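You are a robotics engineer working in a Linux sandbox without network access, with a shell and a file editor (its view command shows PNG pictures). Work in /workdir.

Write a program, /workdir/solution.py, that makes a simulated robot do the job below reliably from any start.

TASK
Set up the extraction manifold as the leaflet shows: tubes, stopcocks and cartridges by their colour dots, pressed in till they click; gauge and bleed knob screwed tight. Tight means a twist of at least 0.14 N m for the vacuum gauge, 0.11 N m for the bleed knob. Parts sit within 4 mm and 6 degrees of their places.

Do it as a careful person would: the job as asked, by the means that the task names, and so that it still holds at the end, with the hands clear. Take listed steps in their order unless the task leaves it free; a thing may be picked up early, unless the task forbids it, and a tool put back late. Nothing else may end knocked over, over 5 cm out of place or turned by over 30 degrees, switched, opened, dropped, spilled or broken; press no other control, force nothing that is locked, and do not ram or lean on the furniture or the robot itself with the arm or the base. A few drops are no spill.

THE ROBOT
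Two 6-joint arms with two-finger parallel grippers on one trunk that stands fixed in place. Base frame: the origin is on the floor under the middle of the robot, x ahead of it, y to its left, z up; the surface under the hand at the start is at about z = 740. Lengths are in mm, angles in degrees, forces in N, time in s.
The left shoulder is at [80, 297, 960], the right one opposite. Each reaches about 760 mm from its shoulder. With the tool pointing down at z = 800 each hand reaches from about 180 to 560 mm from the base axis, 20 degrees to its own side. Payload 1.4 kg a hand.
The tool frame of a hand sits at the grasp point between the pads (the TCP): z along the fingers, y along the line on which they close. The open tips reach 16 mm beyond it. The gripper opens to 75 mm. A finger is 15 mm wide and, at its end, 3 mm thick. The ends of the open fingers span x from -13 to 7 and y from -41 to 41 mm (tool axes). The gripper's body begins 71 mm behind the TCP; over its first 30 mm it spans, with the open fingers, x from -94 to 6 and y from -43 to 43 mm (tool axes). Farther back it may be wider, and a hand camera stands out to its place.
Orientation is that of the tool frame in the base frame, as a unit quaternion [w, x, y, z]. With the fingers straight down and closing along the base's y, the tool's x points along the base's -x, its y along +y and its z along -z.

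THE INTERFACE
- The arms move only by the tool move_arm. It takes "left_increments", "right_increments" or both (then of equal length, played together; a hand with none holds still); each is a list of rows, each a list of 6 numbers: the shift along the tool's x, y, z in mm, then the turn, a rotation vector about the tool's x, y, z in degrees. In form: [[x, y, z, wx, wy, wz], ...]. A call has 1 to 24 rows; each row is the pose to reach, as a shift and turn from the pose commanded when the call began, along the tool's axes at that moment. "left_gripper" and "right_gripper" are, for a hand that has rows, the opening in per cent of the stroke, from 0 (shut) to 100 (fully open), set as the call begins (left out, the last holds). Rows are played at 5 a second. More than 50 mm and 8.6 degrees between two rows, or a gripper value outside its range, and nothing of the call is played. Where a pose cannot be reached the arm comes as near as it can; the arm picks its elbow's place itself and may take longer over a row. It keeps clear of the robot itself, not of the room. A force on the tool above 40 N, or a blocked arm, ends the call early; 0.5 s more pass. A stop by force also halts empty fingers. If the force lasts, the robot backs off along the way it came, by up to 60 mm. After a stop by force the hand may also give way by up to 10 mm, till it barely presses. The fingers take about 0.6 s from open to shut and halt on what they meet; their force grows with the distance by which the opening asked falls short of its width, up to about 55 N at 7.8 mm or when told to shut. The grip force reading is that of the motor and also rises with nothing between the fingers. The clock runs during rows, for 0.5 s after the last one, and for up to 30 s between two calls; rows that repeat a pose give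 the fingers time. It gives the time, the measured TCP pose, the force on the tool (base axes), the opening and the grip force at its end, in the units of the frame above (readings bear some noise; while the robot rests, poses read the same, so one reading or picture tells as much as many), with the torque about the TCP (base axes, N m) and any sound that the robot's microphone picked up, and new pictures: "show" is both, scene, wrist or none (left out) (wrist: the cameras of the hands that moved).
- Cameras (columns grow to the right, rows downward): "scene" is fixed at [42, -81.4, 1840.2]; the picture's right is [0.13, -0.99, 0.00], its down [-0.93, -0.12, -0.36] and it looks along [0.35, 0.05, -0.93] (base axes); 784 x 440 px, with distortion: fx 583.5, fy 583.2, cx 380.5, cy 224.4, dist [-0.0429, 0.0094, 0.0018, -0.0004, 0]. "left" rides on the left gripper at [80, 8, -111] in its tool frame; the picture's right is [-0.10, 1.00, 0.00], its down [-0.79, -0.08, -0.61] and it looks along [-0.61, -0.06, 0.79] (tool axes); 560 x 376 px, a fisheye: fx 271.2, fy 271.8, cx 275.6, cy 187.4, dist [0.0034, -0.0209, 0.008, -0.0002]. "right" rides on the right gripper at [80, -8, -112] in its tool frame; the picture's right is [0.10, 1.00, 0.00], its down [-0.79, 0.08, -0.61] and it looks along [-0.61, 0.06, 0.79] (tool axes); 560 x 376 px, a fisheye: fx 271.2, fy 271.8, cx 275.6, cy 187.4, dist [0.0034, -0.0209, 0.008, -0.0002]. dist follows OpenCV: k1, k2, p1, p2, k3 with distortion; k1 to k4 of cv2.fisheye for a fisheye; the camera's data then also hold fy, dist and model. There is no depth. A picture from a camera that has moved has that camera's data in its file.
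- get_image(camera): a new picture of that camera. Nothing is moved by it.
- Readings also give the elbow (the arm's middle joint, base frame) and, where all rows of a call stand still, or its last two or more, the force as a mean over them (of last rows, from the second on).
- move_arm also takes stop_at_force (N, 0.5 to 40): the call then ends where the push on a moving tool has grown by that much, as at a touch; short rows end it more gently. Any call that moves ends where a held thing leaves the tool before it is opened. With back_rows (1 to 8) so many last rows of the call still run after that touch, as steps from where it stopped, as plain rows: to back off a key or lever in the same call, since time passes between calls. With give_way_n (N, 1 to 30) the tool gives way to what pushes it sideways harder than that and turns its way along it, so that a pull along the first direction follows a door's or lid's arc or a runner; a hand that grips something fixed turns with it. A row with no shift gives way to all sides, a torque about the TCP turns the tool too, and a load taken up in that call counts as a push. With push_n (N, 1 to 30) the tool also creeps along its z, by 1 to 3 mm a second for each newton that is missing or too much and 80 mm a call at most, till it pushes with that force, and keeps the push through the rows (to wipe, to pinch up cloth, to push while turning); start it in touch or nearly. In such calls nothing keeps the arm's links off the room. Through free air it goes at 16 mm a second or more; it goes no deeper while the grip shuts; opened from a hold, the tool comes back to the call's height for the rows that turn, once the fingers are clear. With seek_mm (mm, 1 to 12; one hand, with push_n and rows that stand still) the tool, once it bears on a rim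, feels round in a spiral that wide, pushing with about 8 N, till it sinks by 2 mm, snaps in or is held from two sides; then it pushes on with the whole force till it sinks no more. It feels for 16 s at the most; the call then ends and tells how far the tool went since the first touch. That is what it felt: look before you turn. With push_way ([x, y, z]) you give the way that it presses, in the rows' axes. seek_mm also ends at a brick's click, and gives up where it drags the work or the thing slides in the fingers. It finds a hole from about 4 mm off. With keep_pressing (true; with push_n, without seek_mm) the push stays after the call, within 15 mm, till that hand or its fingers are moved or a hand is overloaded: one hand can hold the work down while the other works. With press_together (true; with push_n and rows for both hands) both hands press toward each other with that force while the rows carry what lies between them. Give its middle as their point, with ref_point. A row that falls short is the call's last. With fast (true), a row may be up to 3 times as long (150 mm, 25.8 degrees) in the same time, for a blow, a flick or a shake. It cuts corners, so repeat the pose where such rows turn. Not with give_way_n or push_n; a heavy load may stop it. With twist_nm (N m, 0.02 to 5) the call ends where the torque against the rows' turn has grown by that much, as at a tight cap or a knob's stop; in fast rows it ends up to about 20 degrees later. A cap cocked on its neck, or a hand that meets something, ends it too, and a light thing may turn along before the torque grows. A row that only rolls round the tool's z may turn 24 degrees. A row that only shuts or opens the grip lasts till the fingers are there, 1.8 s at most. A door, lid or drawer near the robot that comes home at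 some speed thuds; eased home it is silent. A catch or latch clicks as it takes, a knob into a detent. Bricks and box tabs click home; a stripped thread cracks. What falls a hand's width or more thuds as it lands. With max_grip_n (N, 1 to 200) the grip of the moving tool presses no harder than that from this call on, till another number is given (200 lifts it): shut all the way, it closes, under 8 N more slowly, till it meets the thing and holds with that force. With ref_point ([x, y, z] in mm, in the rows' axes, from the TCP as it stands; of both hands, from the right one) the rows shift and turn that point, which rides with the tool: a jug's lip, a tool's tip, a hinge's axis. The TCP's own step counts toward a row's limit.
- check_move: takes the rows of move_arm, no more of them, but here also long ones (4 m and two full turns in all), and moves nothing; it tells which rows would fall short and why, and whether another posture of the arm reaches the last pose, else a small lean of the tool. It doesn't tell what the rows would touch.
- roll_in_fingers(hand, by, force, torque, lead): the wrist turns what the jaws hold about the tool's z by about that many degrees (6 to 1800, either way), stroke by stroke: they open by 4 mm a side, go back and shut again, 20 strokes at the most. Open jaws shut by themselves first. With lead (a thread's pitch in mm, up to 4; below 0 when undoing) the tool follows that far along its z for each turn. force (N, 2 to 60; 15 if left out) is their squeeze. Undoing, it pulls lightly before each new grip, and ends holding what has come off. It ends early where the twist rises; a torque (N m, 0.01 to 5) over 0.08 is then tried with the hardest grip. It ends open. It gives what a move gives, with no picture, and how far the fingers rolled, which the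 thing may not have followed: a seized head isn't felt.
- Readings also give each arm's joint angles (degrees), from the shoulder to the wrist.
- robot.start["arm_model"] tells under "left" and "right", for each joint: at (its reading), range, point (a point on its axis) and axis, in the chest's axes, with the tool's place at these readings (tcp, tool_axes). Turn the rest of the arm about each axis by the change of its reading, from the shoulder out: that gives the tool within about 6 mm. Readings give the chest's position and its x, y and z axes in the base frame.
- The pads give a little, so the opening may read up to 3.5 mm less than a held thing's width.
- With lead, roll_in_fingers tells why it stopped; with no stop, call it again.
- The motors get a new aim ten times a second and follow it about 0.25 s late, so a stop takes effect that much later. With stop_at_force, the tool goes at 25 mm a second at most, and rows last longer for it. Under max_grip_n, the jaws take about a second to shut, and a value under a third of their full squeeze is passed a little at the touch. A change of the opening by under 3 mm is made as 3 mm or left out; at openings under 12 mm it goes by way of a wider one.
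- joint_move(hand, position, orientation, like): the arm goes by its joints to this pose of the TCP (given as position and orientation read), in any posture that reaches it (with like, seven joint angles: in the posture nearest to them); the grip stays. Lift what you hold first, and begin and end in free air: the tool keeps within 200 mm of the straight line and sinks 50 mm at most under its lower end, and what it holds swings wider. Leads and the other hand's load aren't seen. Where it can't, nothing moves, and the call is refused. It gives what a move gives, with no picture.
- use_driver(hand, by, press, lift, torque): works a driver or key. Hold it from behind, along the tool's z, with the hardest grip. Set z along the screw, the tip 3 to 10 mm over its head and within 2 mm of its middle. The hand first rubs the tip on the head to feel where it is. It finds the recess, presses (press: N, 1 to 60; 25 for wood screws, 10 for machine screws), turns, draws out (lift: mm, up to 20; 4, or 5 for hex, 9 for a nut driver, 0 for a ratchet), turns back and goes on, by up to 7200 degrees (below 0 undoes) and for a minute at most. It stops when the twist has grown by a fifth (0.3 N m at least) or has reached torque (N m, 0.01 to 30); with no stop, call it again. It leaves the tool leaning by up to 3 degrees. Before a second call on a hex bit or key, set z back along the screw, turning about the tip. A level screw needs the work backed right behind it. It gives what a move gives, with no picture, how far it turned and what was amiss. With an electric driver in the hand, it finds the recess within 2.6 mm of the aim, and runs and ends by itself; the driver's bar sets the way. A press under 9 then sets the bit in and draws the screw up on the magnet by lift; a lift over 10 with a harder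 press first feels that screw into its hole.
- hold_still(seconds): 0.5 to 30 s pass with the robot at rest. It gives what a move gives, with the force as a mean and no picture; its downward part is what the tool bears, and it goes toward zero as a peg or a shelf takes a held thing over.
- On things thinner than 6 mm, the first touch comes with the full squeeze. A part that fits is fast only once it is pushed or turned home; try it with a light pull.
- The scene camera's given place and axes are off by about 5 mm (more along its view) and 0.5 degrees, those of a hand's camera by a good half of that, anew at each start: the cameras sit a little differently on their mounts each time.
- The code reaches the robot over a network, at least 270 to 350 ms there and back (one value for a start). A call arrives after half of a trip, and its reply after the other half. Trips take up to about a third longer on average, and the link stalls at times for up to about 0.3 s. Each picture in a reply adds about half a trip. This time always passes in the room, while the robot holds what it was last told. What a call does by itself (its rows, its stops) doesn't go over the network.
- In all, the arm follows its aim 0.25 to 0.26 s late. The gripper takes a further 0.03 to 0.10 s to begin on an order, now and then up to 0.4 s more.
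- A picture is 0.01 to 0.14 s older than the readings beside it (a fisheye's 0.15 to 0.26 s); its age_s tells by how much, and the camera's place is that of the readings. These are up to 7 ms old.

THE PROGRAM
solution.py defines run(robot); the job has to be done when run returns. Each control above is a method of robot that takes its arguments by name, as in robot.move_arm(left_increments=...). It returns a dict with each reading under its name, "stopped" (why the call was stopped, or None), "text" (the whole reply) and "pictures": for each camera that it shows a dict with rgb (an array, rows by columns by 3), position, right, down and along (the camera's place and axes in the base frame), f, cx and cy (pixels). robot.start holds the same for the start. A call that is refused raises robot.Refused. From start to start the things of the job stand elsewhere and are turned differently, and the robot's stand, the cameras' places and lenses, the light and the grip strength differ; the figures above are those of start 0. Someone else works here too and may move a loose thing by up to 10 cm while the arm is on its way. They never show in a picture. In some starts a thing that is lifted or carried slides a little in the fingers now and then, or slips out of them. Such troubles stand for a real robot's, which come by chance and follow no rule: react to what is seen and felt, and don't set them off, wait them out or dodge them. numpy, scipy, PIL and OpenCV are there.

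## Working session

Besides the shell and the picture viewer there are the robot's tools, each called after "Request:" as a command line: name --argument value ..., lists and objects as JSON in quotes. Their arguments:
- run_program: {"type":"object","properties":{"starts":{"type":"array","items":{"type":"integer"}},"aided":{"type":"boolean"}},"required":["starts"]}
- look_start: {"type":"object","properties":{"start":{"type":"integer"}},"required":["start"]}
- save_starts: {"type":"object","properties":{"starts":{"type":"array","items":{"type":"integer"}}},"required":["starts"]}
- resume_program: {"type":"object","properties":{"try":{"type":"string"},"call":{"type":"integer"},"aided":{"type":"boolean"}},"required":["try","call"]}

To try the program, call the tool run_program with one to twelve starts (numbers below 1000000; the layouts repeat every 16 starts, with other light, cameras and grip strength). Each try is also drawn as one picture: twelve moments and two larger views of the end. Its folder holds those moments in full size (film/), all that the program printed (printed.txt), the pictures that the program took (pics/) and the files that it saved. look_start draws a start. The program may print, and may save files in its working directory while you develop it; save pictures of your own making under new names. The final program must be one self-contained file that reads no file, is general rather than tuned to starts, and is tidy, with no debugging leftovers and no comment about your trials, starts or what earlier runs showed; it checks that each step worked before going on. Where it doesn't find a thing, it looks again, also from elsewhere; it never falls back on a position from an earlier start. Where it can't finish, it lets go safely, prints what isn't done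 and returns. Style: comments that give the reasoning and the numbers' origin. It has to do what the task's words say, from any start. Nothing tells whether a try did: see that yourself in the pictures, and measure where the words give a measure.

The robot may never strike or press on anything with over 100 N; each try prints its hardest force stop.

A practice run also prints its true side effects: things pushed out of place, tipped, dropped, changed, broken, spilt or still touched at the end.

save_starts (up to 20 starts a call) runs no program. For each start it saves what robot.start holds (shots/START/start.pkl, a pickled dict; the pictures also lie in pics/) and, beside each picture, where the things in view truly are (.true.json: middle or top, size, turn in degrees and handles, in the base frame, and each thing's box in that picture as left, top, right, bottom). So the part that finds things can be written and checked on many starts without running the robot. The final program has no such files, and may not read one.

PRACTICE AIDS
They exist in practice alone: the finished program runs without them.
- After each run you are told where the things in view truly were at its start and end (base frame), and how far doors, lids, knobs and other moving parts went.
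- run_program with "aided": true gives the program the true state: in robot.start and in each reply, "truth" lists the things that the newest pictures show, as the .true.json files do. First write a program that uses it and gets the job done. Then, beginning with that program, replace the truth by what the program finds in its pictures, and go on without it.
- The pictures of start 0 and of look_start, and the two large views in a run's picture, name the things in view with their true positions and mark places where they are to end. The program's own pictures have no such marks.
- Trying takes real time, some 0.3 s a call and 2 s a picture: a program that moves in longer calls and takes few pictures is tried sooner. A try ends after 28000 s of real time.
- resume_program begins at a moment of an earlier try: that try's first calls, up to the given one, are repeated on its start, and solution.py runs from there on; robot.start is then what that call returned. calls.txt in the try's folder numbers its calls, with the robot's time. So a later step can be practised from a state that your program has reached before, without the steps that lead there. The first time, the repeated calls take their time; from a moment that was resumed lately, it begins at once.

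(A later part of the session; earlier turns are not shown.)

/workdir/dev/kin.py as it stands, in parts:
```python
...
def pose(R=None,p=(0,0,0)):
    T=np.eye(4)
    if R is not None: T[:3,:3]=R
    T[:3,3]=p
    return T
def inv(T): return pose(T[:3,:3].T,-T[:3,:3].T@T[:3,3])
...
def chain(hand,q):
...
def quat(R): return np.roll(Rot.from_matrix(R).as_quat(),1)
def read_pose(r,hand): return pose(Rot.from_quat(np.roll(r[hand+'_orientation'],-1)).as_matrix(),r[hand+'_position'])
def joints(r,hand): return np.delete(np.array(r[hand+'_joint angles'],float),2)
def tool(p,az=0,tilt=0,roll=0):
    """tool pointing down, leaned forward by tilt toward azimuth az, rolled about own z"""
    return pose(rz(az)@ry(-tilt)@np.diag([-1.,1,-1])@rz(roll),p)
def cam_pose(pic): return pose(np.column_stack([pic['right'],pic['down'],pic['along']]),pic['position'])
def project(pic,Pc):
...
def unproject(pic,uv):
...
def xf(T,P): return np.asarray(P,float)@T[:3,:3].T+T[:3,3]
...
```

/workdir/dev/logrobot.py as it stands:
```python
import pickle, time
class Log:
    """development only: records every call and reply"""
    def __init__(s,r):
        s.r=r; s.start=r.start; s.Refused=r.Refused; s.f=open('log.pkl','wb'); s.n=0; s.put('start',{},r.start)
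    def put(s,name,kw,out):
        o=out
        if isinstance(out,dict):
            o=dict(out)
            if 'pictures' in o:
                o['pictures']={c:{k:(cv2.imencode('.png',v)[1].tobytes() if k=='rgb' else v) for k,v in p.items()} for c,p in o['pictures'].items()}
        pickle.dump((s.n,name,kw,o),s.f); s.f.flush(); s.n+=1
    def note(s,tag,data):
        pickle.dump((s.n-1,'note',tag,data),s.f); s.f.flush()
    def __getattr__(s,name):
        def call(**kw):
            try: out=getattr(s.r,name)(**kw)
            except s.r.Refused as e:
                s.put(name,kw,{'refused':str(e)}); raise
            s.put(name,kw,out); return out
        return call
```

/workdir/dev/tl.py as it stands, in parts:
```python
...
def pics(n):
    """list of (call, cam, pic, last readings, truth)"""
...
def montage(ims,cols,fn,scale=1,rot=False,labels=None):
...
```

View /workdir/v/a.png

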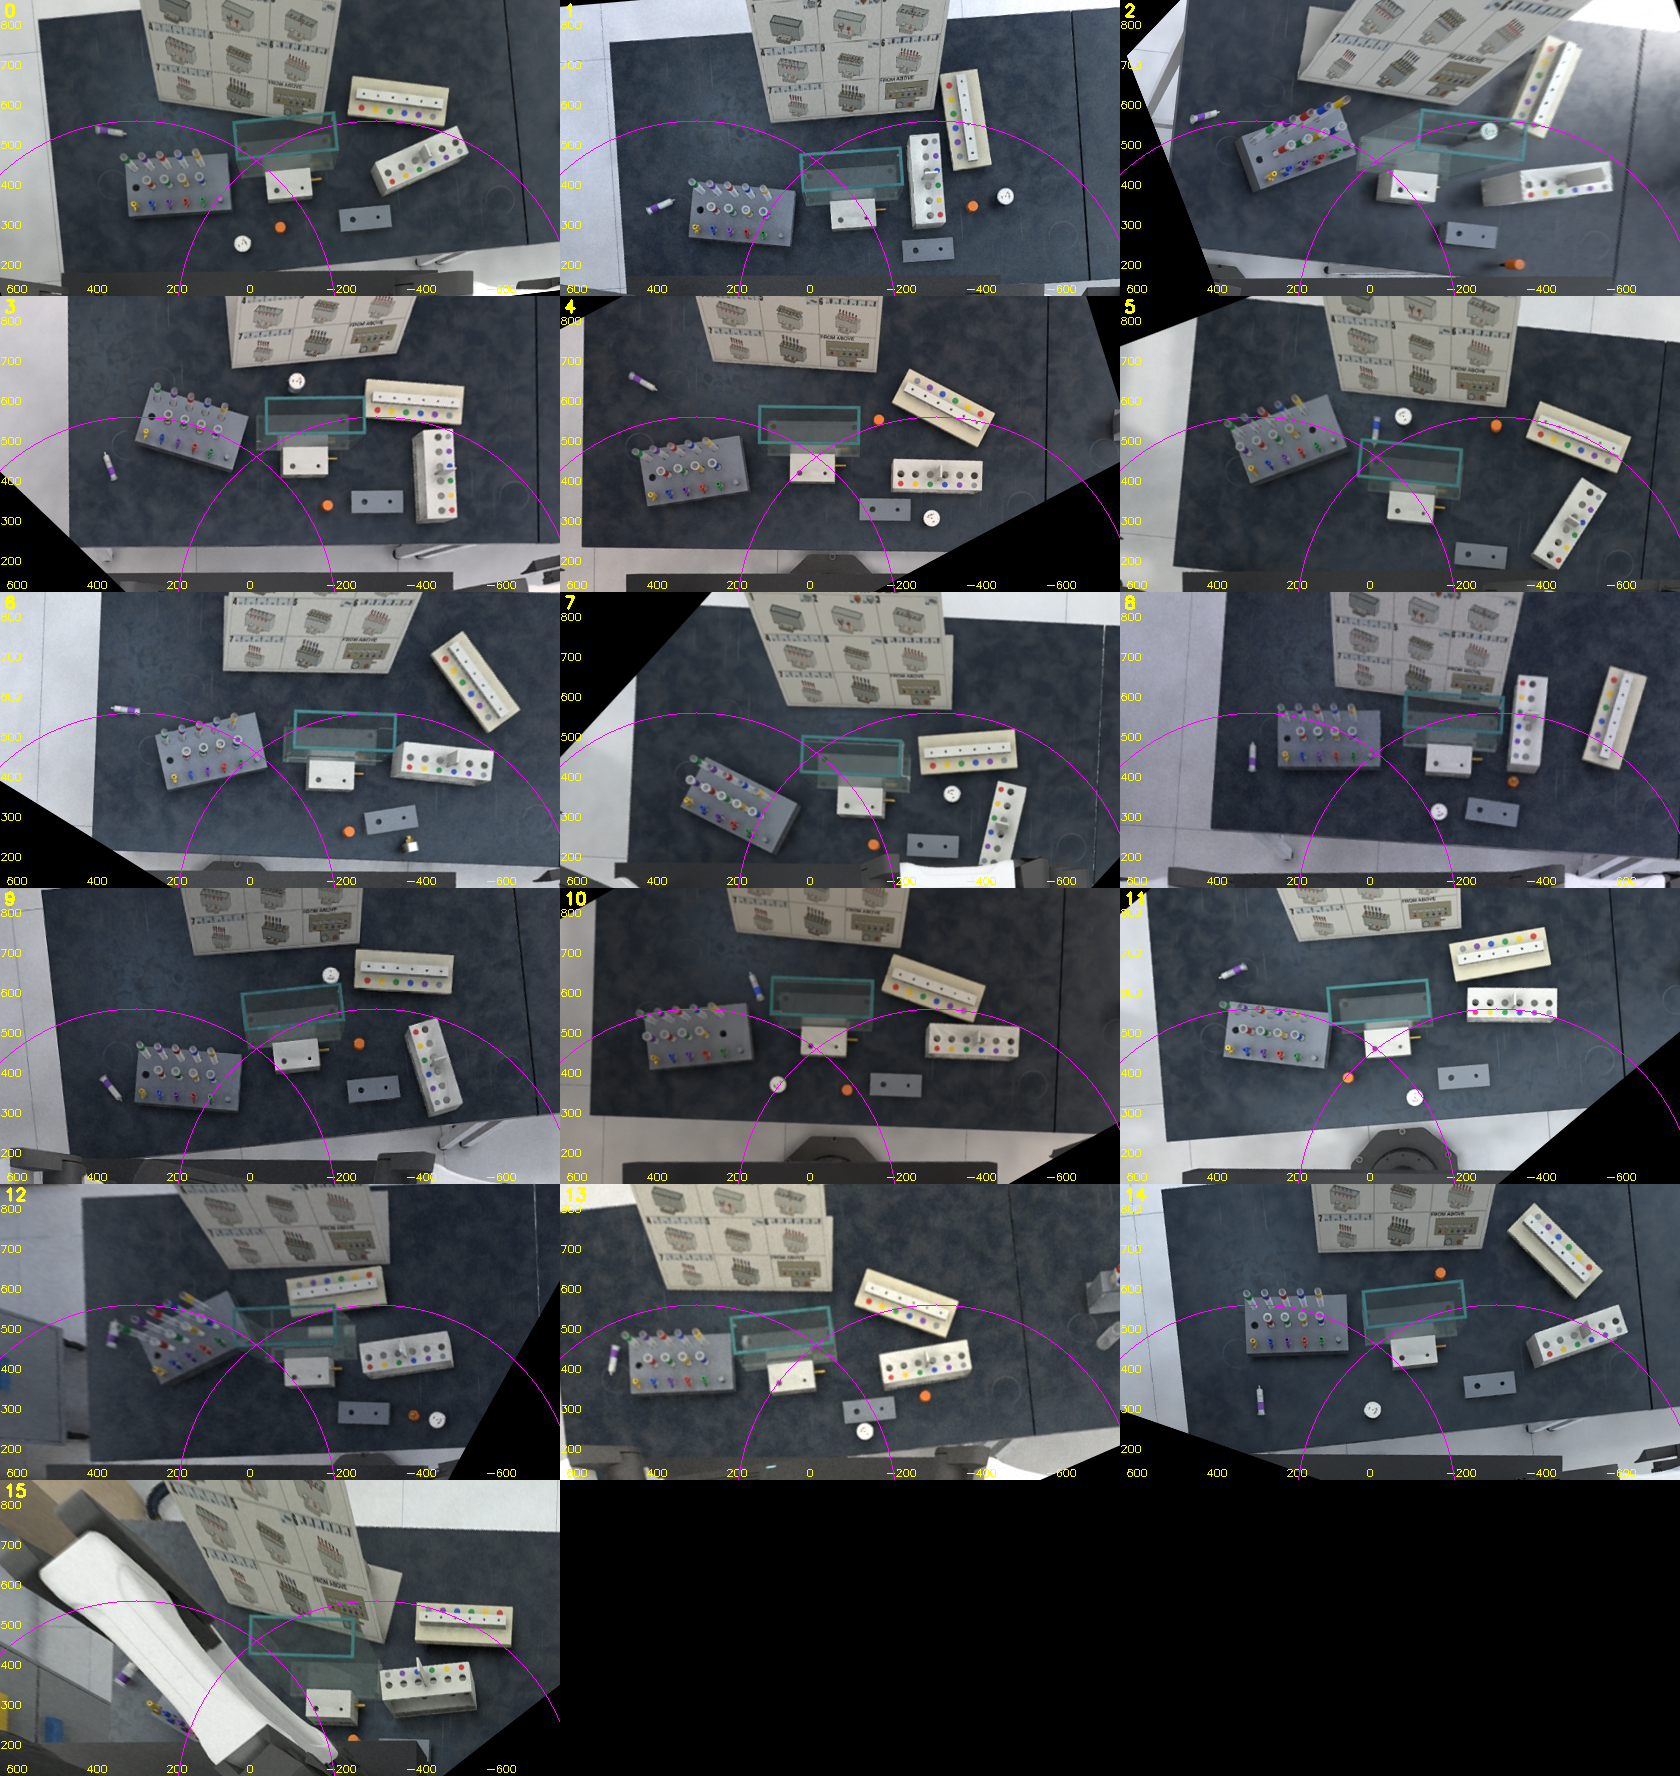

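```bash
cd /workdir/dev
cat > ex3.py <<'E'
def run(robot):
    robot=Log(robot)
    np.set_printoptions(precision=1,suppress=True,linewidth=200)
    cmd={}
    def go(h,T):
        try: r=robot.joint_move(hand=h,position=T[:3,3].tolist(),orientation=quat(T[:3,:3]).tolist())
        except robot.Refused as e:
            print('refused',T[:3,3]); return
        cmd[h]=T; return r
    def rows(h,Ts,**kw):
        R=[]
        for T in Ts:
            D=inv(cmd[h])@T; R.append(D[:3,3].tolist()+Rot.from_matrix(D[:3,:3]).as_rotvec(degrees=True).tolist())
        r=robot.move_arm(**{h+'_increments':R},**kw)
        cmd[h]=read_pose(r,h) if r['stopped'] else Ts[-1]
        E=read_pose(r,h)
        print(r['time'],E[:3,3],E[:3,3]-Ts[-1][:3,3],Rot.from_matrix(E[:3,:3]@Ts[-1][:3,:3].T).as_rotvec(degrees=True),r[h+'_wrist_force'],r[h+'_ft_torque'],r[h+'_finger_gap'],r[h+'_finger_force'],r['stopped'])
        return r
    go('right',tool([300,-400,1000]))
    for az,t in [(0,0),(0,45),(-70,0),(-70,45),(90,0),(50,30),(110,20)]:
        if go('left',tool([330,430,1000],az,t)): robot.get_image(camera='scene')
    go('left',tool([300,560,950],40,0))
    for g in (100,50,20,0):
        rows('left',[cmd['left']]*3,left_gripper=g,show='wrist')
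    go('right',tool([60,-600,950],-90,0))
    for g in (100,50,20,0):
        rows('right',[cmd['right']]*3,right_gripper=g,show='wrist')
    T=tool([300,300,850],0,20); go('left',T)
    sh=lambda d:pose(None,d)@cmd['left']
    for d in [(0,0,0),(1,0,0),(1,0,0),(1,0,0),(-1,0,0),(-1,0,0),(0,1,0),(0,1,0),(0,-1,0),(0,0,-1),(0,0,-1),(0,0,1),(0,0,1),(5,5,5),(-20,20,-20),(20,-20,-40)]:
        rows('left',[sh(d)]*1)
    print('touch')
    r=rows('left',[sh((0,0,-4*k)) for k in range(1,15)],stop_at_force=3); print(r['text'])
    r=rows('left',[cmd['left']]*5,push_n=10,push_way=(cmd['left'][:3,:3].T@[0,0,-1]).tolist()); print(r['text'][:300])
    r=rows('left',[cmd['left']]*2)
    r=rows('left',[cmd['left']]*8,push_n=20,push_way=(cmd['left'][:3,:3].T@[0,0,-1]).tolist())
    r=rows('left',[cmd['left']]*2)
    rows('left',[sh((0,0,30))]*2)
    r=rows('left',[sh((0,0,-2*k)) for k in range(1,22)],stop_at_force=6)
    rows('left',[sh((0,0,30))]*2)
    r=rows('left',[sh((0,0,-2*k)) for k in range(1,19)])
    r=rows('left',[cmd['left']]*3)
    rows('left',[sh((0,0,40))]*2)
E
cat kin.py logrobot.py ex3.py > ../solution.py
```

```text
(no output)
```

Request:
run_program --starts '[2]' --aided true

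```text
start 2: the program ran to its end; ended at 74 s after 52 calls; force stops 1, the hardest at 51 N; side effects: none; picture: runs/007_start2/film.png
truly, at the start (base frame, mm): manifold rack middle [392.0, -434.0, 794.0], turned -84.0 degrees; manifold lid middle [640.0, -442.0, 761.0], turned 157.0 degrees; red collection tube middle [532.0, 219.0, 794.0], turned -70.0 degrees; yellow collection tube middle [561.0, 140.0, 794.0], turned -70.0 degrees; green collection tube middle [504.0, 298.0, 794.0], turned -70.0 degrees; blue collection tube middle [547.0, 180.0, 794.0], turned -70.0 degrees; purple collection tube middle [518.0, 259.0, 794.0], turned -70.0 degrees; red stopcock middle [453.0, 146.0, 779.0], turned -70.0 degrees; red extraction cartridge middle [473.0, 242.0, 781.0], turned -70.0 degrees; yellow stopcock middle [411.0, 264.0, 779.0], turned -70.0 degrees; yellow extraction cartridge middle [502.0, 163.0, 781.0], turned -70.0 degrees; green stopcock middle [468.0, 106.0, 779.0], turned -70.0 degrees; green extraction cartridge middle [487.0, 203.0, 781.0], turned -70.0 degrees; blue stopcock middle [425.0, 225.0, 779.0], turned -70.0 degrees; blue extraction cartridge middle [516.0, 124.0, 781.0], turned -70.0 degrees; purple stopcock middle [439.0, 185.0, 779.0], turned -70.0 degrees
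truly, at the end (base frame, mm): manifold rack middle [392.0, -434.0, 794.0], turned -84.0 degrees; manifold lid middle [640.0, -442.0, 761.0], turned 157.0 degrees; red collection tube middle [532.0, 219.0, 794.0], turned -70.0 degrees; yellow collection tube middle [561.0, 140.0, 794.0], turned -70.0 degrees; green collection tube middle [504.0, 298.0, 794.0], turned -70.0 degrees; blue collection tube middle [547.0, 180.0, 794.0], turned -70.0 degrees; purple collection tube middle [518.0, 259.0, 794.0], turned -70.0 degrees; red stopcock middle [453.0, 146.0, 779.0], turned -70.0 degrees; red extraction cartridge middle [473.0, 242.0, 781.0], turned -70.0 degrees; yellow stopcock middle [411.0, 264.0, 779.0], turned -70.0 degrees; yellow extraction cartridge middle [502.0, 163.0, 781.0], turned -70.0 degrees; green stopcock middle [468.0, 106.0, 779.0], turned -70.0 degrees; green extraction cartridge middle [487.0, 203.0, 781.0], turned -70.0 degrees; blue stopcock middle [425.0, 225.0, 779.0], turned -70.0 degrees; blue extraction cartridge middle [516.0, 124.0, 781.0], turned -70.0 degrees; purple stopcock middle [439.0, 185.0, 779.0], turned -70.0 degrees
5, 1.3]
left_ft_torque: [0.0, 0.06, 0.01]
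left_finger_gap: 0.0
left_finger_force: 43.3
left_joint angles: [-1.2, 13.7, 0.0, 151.0, -4.8, 89.5, -1.3]
left_elbow: [143.0, 301.9, 1216.1]
right_position: [60.2, -599.9, 949.5]
right_orientation: [0.0, 0.707, 0.707, 0.0]
right_wrist_force: [-0.2, -0.2, -0.2]
right_ft_torque: [0.01, -0.03, -0.04]
right_finger_gap: 0.0
right_finger_force: 44.1
right_joint angles: [-90.0, 16.0, 0.0, 93.2, 70.8, 90.0, 0.0]
right_elbow: [59.9, -393.1, 1214.0]
left joints allow a turn about the tool's z of: [120.0, -130.0]
chest position: [-0.2, -0.0, 959.8]
chest axes: [[1.0, 0.0, 0.0], [0.0, 1.0, 0.0], [0.0, 0.0, 1.0]]
stopped in row 12 (left hand): the force on the tool changed by as much as was asked; the commanded pose now lies on the row's line, as far along as the tool got
55.4 [305.4 304.8 755. ] [-0.4  0.2  0. ] [0. 0. 0.] [-0.1, -0.2, 1.5] [-0.02, 0.03, 0.0] 0.0 43.6 None
time: 55.4
left_position: [305.4, 304.8, 755.0]
left_orientation: [0.174, 0.002, 0.985, 0.0]
left_wrist_force: [-0.1, -0.2, 1.5]
left_mean force: [-2.15, 0.21, 9.21]
left_ft_torque: [-0.02, 0.03, 0.0]
left_finger_gap: 0.0
left_finger_force: 43.6
left_joint angles: [-1.2, 13.7, 0.0, 151.1, -4.8, 89.5
56.6 [305.4 304.8 755. ] [-0.4  0.2  0. ] [0. 0. 0.] [-0.2, 0.3, 2.0] [-0.05, -0.01, -0.03] 0.0 44.4 None
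58.2 [305.2 305.8 754.7] [-0.6  1.2 -0.3] [0.2 0.2 0.2] [0.1, -0.1, 3.6] [0.02, 0.01, 0.1] 0.0 0.0 stopped in row 3 (left hand): the force on the tool passed its limit at 51 N (the readings are from after the stop); the commanded pose is now the measured one
59.4 [303.7 305.  756.6] [-1.5 -0.8  1.9] [-0.1  0.1 -0. ] [-0.4, 0.3, -0.1] [0.0, 0.03, 0.03] 0.0 0.1 None
60.7 [303.2 306.2 785.2] [-2.   0.4  0.5] [-0.   0.1  0.1] [0.3, -0.7, -1.2] [0.03, -0.01, -0.03] 0.0 0.1 None
65.1 [302.6 305.5 755. ] [-2.6 -0.3 12.3] [-0.1  0.4 -0. ] [-0.5, -0.5, 1.7] [-0.01, 0.01, 0.03] 0.0 0.1 stopped in row 18 (left hand): the force on the tool changed by as much as was asked; the commanded pose now lies on the row's line, as far along as the tool got
66.3 [302.4 306.  783.5] [-0.2  0.5 -1.5] [ 0.1 -0.1  0.1] [1.0, -0.2, -1.0] [0.01, -0.01, 0.01] 0.0 0.1 None
70.8 [300.6 305.4 751.9] [-2.  -0.1  2.9] [0.1 0.7 0. ] [-8.2, 0.2, 31.9] [-0.02, 0.03, 0.01] 0.0 0.0 None
72.2 [300.6 305.4 751.9] [-2.  -0.1  2.9] [0.1 0.7 0. ] [-8.6, 0.9, 32.4] [-0.04, 0.07, -0.05] 0.0 0.1 None
73.4 [302.9 306.6 789. ] [0.3 1.1 0. ] [ 0.1 -0.1  0.1] [-0.5, 0.1, -0.5] [-0.01, 0.0, 0.01] 0.0 0.1 None
```

```bash
cd /workdir/dev; head -30 ../runs/007_start2/printed.txt | cut -c1-260; python3 - <<'E'
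from tl import *
P=[p for p in pics(7) if p[0]>0]
S=[p for p in P if p[1]=='scene']
montage([p[2]['rgb'][0:440,100:660] for p in S],3,'a',1,False,[p[0] for p in S])
print([(p[0],p[1]) for p in P])
E
```

```text
refused [ 330.  430. 1000.]
17.2 [299.9 560.8 950.1] [-0.1  0.8  0.1] [0.2 0.2 0.1] [-0.4, 0.1, -0.8] [0.03, 0.0, 0.0] 75.1 0.2 None
19.2 [300.2 560.2 950. ] [0.2 0.2 0. ] [ 0.2  0.2 -0. ] [0.4, 1.5, -0.9] [-0.01, 0.01, 0.03] 38.1 0.1 None
21.0 [300.1 560.4 950. ] [0.1 0.4 0. ] [ 0.2  0.2 -0. ] [-0.1, -0.5, -0.1] [0.03, 0.0, -0.02] 15.1 0.1 None
22.8 [300.  560.4 950. ] [0.  0.4 0. ] [0.1 0.1 0.1] [0.0, 0.3, 0.1] [-0.03, -0.04, 0.0] 0.0 43.5 None
26.2 [  59.5 -600.6  949.5] [-0.5 -0.6 -0.5] [-0.4 -0.1  0.2] [-0.4, 1.1, -1.2] [0.01, 0.02, -0.01] 75.1 0.0 None
28.0 [  60.4 -600.8  949.6] [ 0.4 -0.8 -0.4] [-0.2 -0.   0.3] [-0.6, 1.3, -0.2] [-0.02, -0.02, -0.01] 38.1 0.1 None
29.8 [  60.2 -599.9  949.6] [ 0.2  0.1 -0.4] [ 0.  0. -0.] [0.4, -0.1, -0.3] [0.03, -0.04, -0.02] 15.1 0.0 None
31.7 [  60.2 -600.   949.5] [ 0.2  0.  -0.5] [ 0.  0. -0.] [-0.1, -0.8, -0.2] [0.0, -0.01, -0.01] 0.0 43.5 None
34.7 [300.5 299.5 849.9] [ 0.5 -0.5 -0.1] [-0.1  0.2 -0.2] [-0.6, 0.0, 0.0] [0.03, 0.0, -0.01] 0.0 43.8 None
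35.8 [301.  299.2 849.7] [ 0.  -0.8 -0.3] [-0.1  0.3 -0.2] [-0.3, -0.7, 0.4] [-0.02, -0.02, 0.04] 0.0 43.2 None
36.8 [302.7 299.2 850.8] [ 0.7 -0.8  0.8] [-0.1  0.2 -0.2] [-0.3, -0.2, -0.7] [0.0, -0.02, 0.0] 0.0 43.3 None
37.8 [303.4 298.9 850.4] [ 0.4 -1.1  0.4] [-0.1  0.2 -0.2] [-1.1, 0.2, -0.2] [-0.02, 0.0, 0.02] 0.0 43.9 None
38.9 [303.3 299.1 850.4] [ 1.3 -0.9  0.4] [-0.1  0.2 -0.2] [0.8, -0.1, -0.6] [0.02, -0.04, 0.06] 0.0 43.3 None
39.9 [302.4 299.3 850.4] [ 1.4 -0.7  0.4] [-0.1  0.2 -0.2] [0.6, 0.1, 0.2] [-0.01, 0.03, 0.0] 0.0 43.7 None
41.0 [301.1 299.7 849.4] [ 0.1 -1.3 -0.6] [ 0.   0.1 -0.1] [1.0, 0.3, -1.0] [0.03, -0.02, -0.03] 0.0 44.3 None
42.0 [301.3 300.8 849.5] [ 0.3 -1.2 -0.5] [ 0. -0.  0.] [-1.0, -0.5, 0.0] [0.01, 0.04, -0.01] 0.0 43.7 None
43.1 [301.2 300.5 849.5] [ 0.2 -0.5 -0.5] [ 0.  -0.  -0.1] [0.5, -0.4, 0.6] [0.01, 0.04, -0.01] 0.0 43.4 None
44.1 [300.7 300.3 848.9] [-0.3 -0.7 -0.1] [ 0.  -0.  -0.1] [-0.5, -0.4, 1.0] [-0.04, 0.01, 0.02] 0.0 44.0 None
45.2 [300.4 300.6 848.1] [-0.6 -0.4  0.1] [ 0. -0.  0.] [-0.5, -0.4, 0.0] [0.01, 0.01, 0.01] 0.0 44.2 None
46.2 [301.1 300.7 848.7] [ 0.1 -0.3 -0.3] [ 0.  -0.1 -0.1] [0.2, -0.8, -1.0] [0.0, -0.01, -0.01] 0.0 44.1 None
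47.2 [301.2 300.4 849.2] [ 0.2 -0.6 -0.8] [ 0.  -0.1 -0.1] [-0.5, 0.2, -0.5] [-0.03, -0.05, 0.01] 0.0 43.8 None
48.2 [304.6 305.1 853.9] [-1.4 -0.9 -1.1] [ 0.2 -0.1  0. ] [-1.6, 0.5, -0.9] [-0.03, 0.0, 0.02] 0.0 44.4 None
49.2 [284.  324.6 834.7] [-2.  -1.4 -0.3] [0.2 0.1 0.2] [0.2, 0.1, -0.4] [0.03, 0.04, 0.01] 0.0 43.6 None
50.3 [304.  305.3 798. ] [-2.  -0.7  3. ] [ 0.  -0.2 -0.2] [-0.7, 0.0, 0.2] [-0.01, 0.01, -0.03] 0.0 43.8 None
touch
53.5 [305.8 304.6 755. ] [-0.2 -1.4 16. ] [ 0.  -0.  -0.2] [0.6, 0.5, 1.3] [0.0, 0.06, 0.01] 0.0 43.3 stopped in row 12 (left hand): the force on the tool changed by as much as was asked; the commanded pose now lies on the row's line, as far along as the tool 
time: 53.5
left_position: [305.8, 304.6, 755.0]
left_orientation: [0.174, 0.002, 0.985, 0.0]
[(3, 'scene'), (5, 'scene'), (7, 'scene'), (10, 'scene'), (12, 'scene'), (14, 'scene'), (16, 'left'), (17, 'left'), (18, 'left'), (19, 'left'), (21, 'right'), (22, 'right'), (23, 'right'), (24, 'right')]
```

View /workdir/v/a.png

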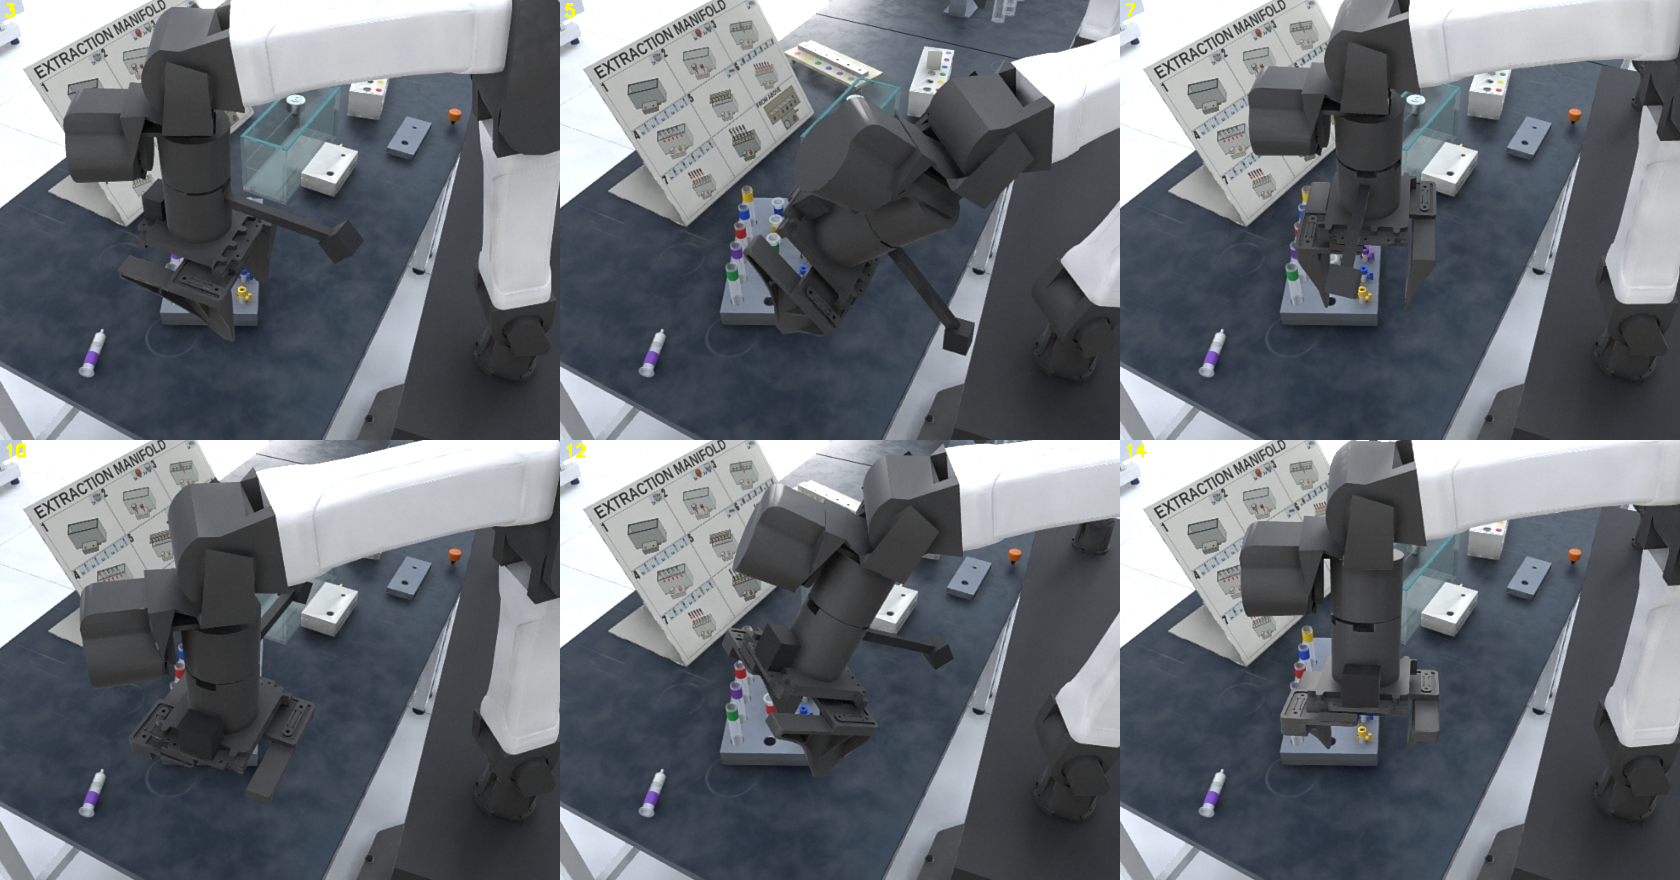

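```bash
cd /workdir/dev
python3 - <<'E'
from tl import *
P={p[0]:p for p in pics(7) if p[0]>0}
montage([P[i][2]['rgb'][60:376,60:500] for i in (16,17,18,19)],2,'a',2,False)
E
```

```text
(no output)
```

View /workdir/v/a.png

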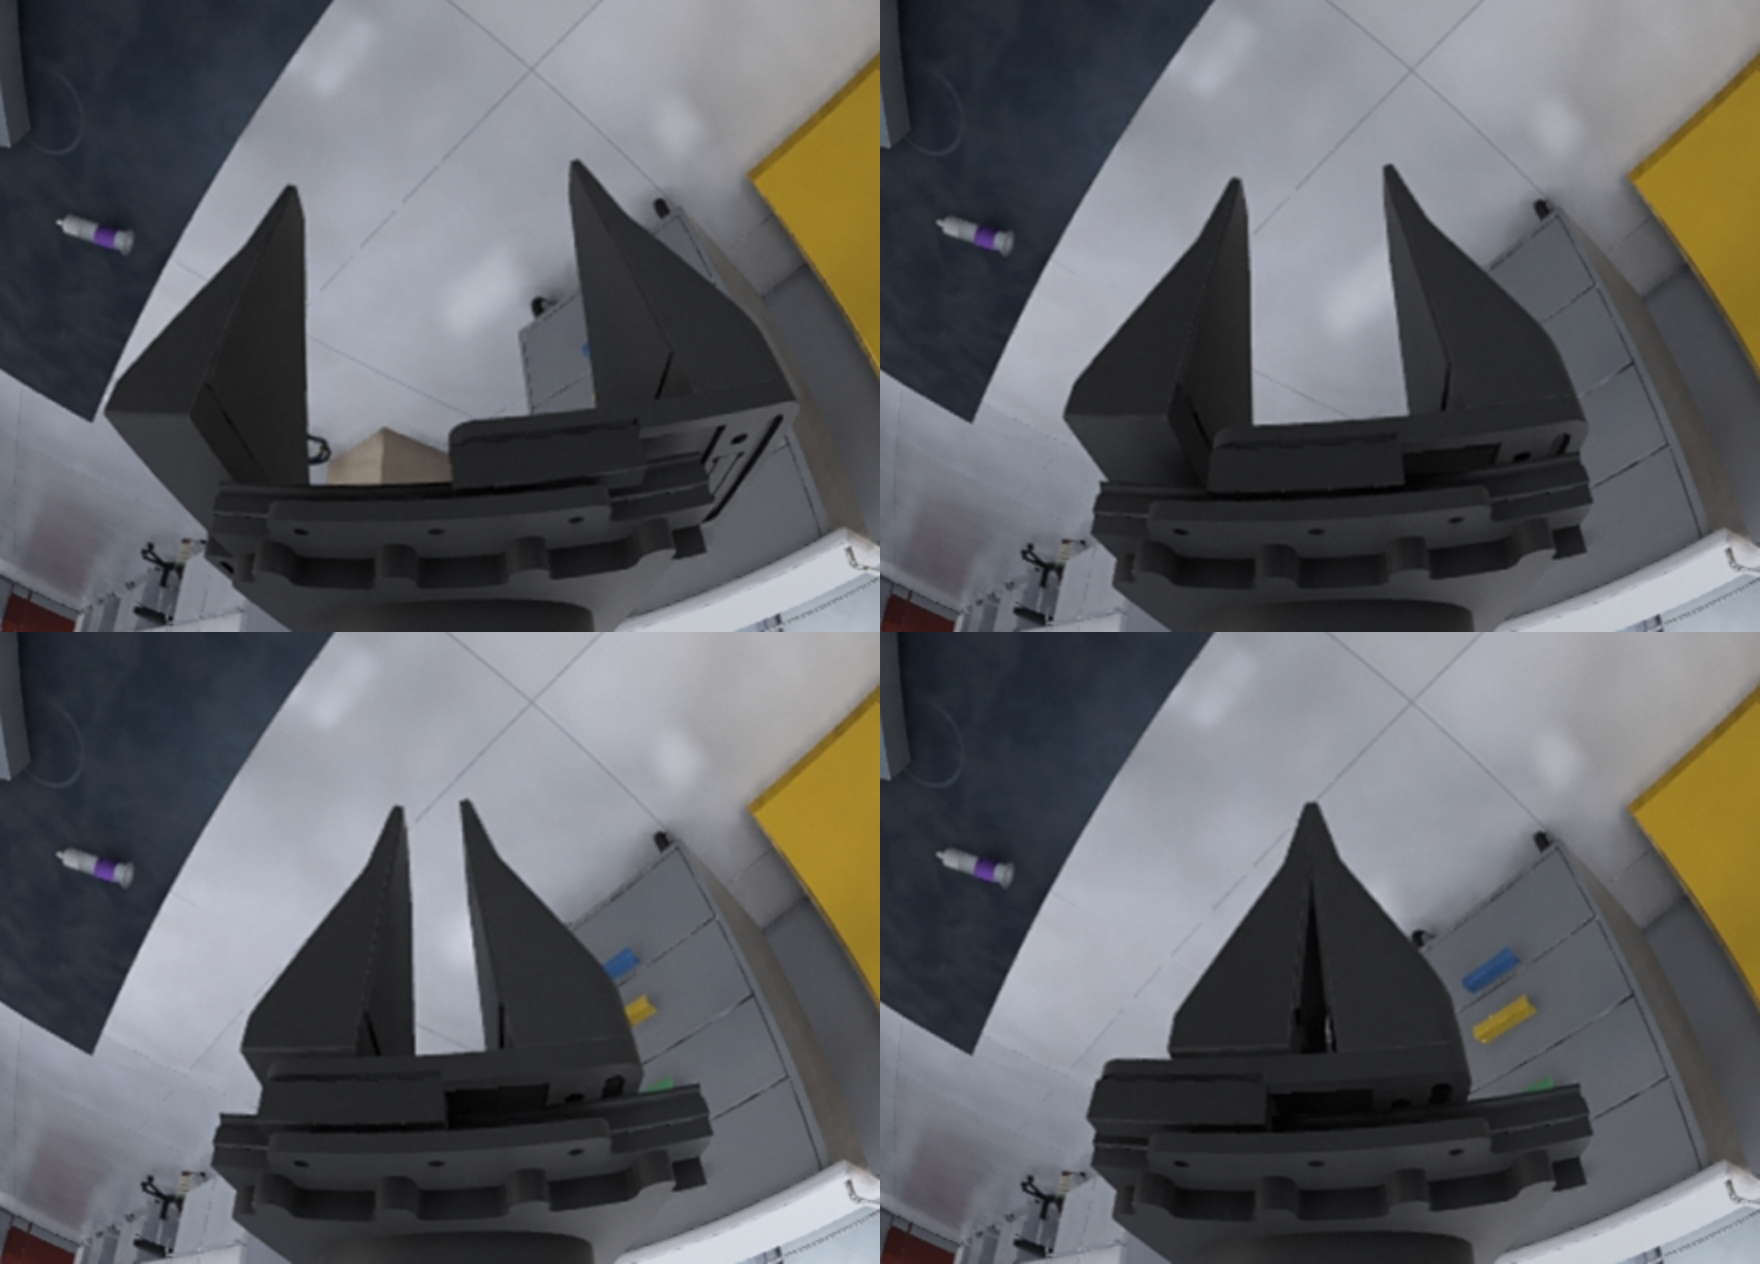

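```bash
cd /workdir/dev; python3 - <<'E'
from tl import *
from scipy.optimize import least_squares
np.set_printoptions(precision=1)
P={p[0]:p for p in pics(7) if p[0]>0}
p=P[16][2]; C=inv(read_pose(P[16][3],'left'))@cam_pose(p)
gaps=[75.1,38.1,15.1,0]
F={'Ltip':[(291,185),(357,178),(398,174),(429,171)],'Lknee':[(245,245),(320,237),(369,233),(406,231)],'Lc1':[(118,382),(194,385),(247,386),(296,386)],'Lc2':[(105,411),(184,415),(242,416),(288,417)],'Lin':[(190,413),(287,413),(355,414)],'Lfar':[(304,218),(368,212)],
'Rtip':[(576,160),(509,165),(466,169),(434,171)],'Rknee':[(630,217),(548,222),(500,226),(460,229)],'Rc1':[(757,320),(665,324),(603,331),(550,336)],'Rbase':[(798,402),(706,422),(643,440),(590,450)],'Rrail':[(450,430),(335,430),(267,430),(225,430)]}
for n,l in F.items():
    s=-1 if n[0]=='L' else 1
    f=lambda X:np.concatenate([project(p,xf(inv(C),X+[0,s*g/2,0]))-(60+(np.array(u)+.5)/2-.5) for g,u in zip(gaps,l)])
    r=least_squares(f,np.zeros(3)); print(n,r.x,np.abs(r.fun).max())
for u in [(298,186),(304,218),(306,300),(309,400),(309,483),(190,413),(205,382),(250,270)]:
    d=C[:3,:3]@unproject(p,60+(np.array(u)+.5)/2-.5); print(u,C[:3,3]+d*(-37.5-C[1,3])/d[1])
# overlay of a guess on the scene pictures
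def box(x0,x1,y0,y1,z0,z1):
    V=np.array([[x,y,z] for x in (x0,x1) for y in (y0,y1) for z in (z0,z1)],float)
    return [(V[i],V[j]) for i in range(8) for j in range(i) if bin(i^j).count('1')==1]
ims=[]
for i in (3,7,12,14):
    pic=P[i][2]; r=P[i][3]; T=read_pose(r,'left'); ch=chain('left',joints(r,'left'))
    L=[(T,e) for e in box(-94,6,-43,43,-101,-71)+box(70,100,-7,23,-132,-104)+box(-74,-14,-30,30,-190,-101)]
    for s in (-1,1):
        V=np.array([[4,37.5*s,16],[6,37.5*s,-58],[-80,37.5*s,-58],[-8,37.5*s,8],[4,37.5*s,16],[6,62*s,-58],[-80,62*s,-58],[-8,41*s,8]],float)
        L+=[(T,(V[k],V[k+1])) for k in range(7)]
    L+=[(ch[3],e) for e in box(30,105,-32,32,35,105)]
    im=cv2.resize((255*(pic['rgb']/255.)**.6).astype(np.uint8),None,fx=2.4,fy=2.4,interpolation=cv2.INTER_CUBIC)
    for A,(a,b) in L:
        u=(project(pic,xf(inv(cam_pose(pic))@A,np.array([a,b])))*2.4).astype(int); cv2.line(im,tuple(u[0]),tuple(u[1]),(255,255,0),1)
    ims.append(im[130:900,350:1180])
montage(ims,2,'a')
E
```

```text
Ltip [11.5  0.8 13.8] 0.7333831043693522
Lknee [ 13.   -3.9 -14.7] 0.8036147330979588
Lc1 [ 11.3 -22.  -54.9] 2.342062771366301
Lc2 [ 11.7 -21.6 -61.9] 0.959260287455038
Lin [ 10.7  -2.9 -60.6] 0.5708063199208482
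Lfar [ 0.7  2.1 13.5] 0.005649992764460876
Rtip [11.5  2.9 13.6] 0.8347656911201966
Rknee [ 12.8   8.5 -15.5] 1.5985117289550885
Rc1 [ 16.2  22.  -52.3] 2.9652301453980954
Rbase [  9.8  25.8 -68.9] 3.1325139868890233
Rrail [  9.7 -32.9 -63.5] 1.6014056502192489
(298, 186) [  6.6 -37.5  21.7]
(304, 218) [ -3.1 -37.5  19.4]
(306, 300) [-19.4 -37.5   1.5]
(309, 400) [-37.2 -37.5 -20.8]
(309, 483) [-48.1 -37.5 -41.6]
(190, 413) [ 14.9 -37.5 -63.7]
(205, 382) [ 13.7 -37.5 -56. ]
(250, 270) [ 12.7 -37.5 -24.1]
```

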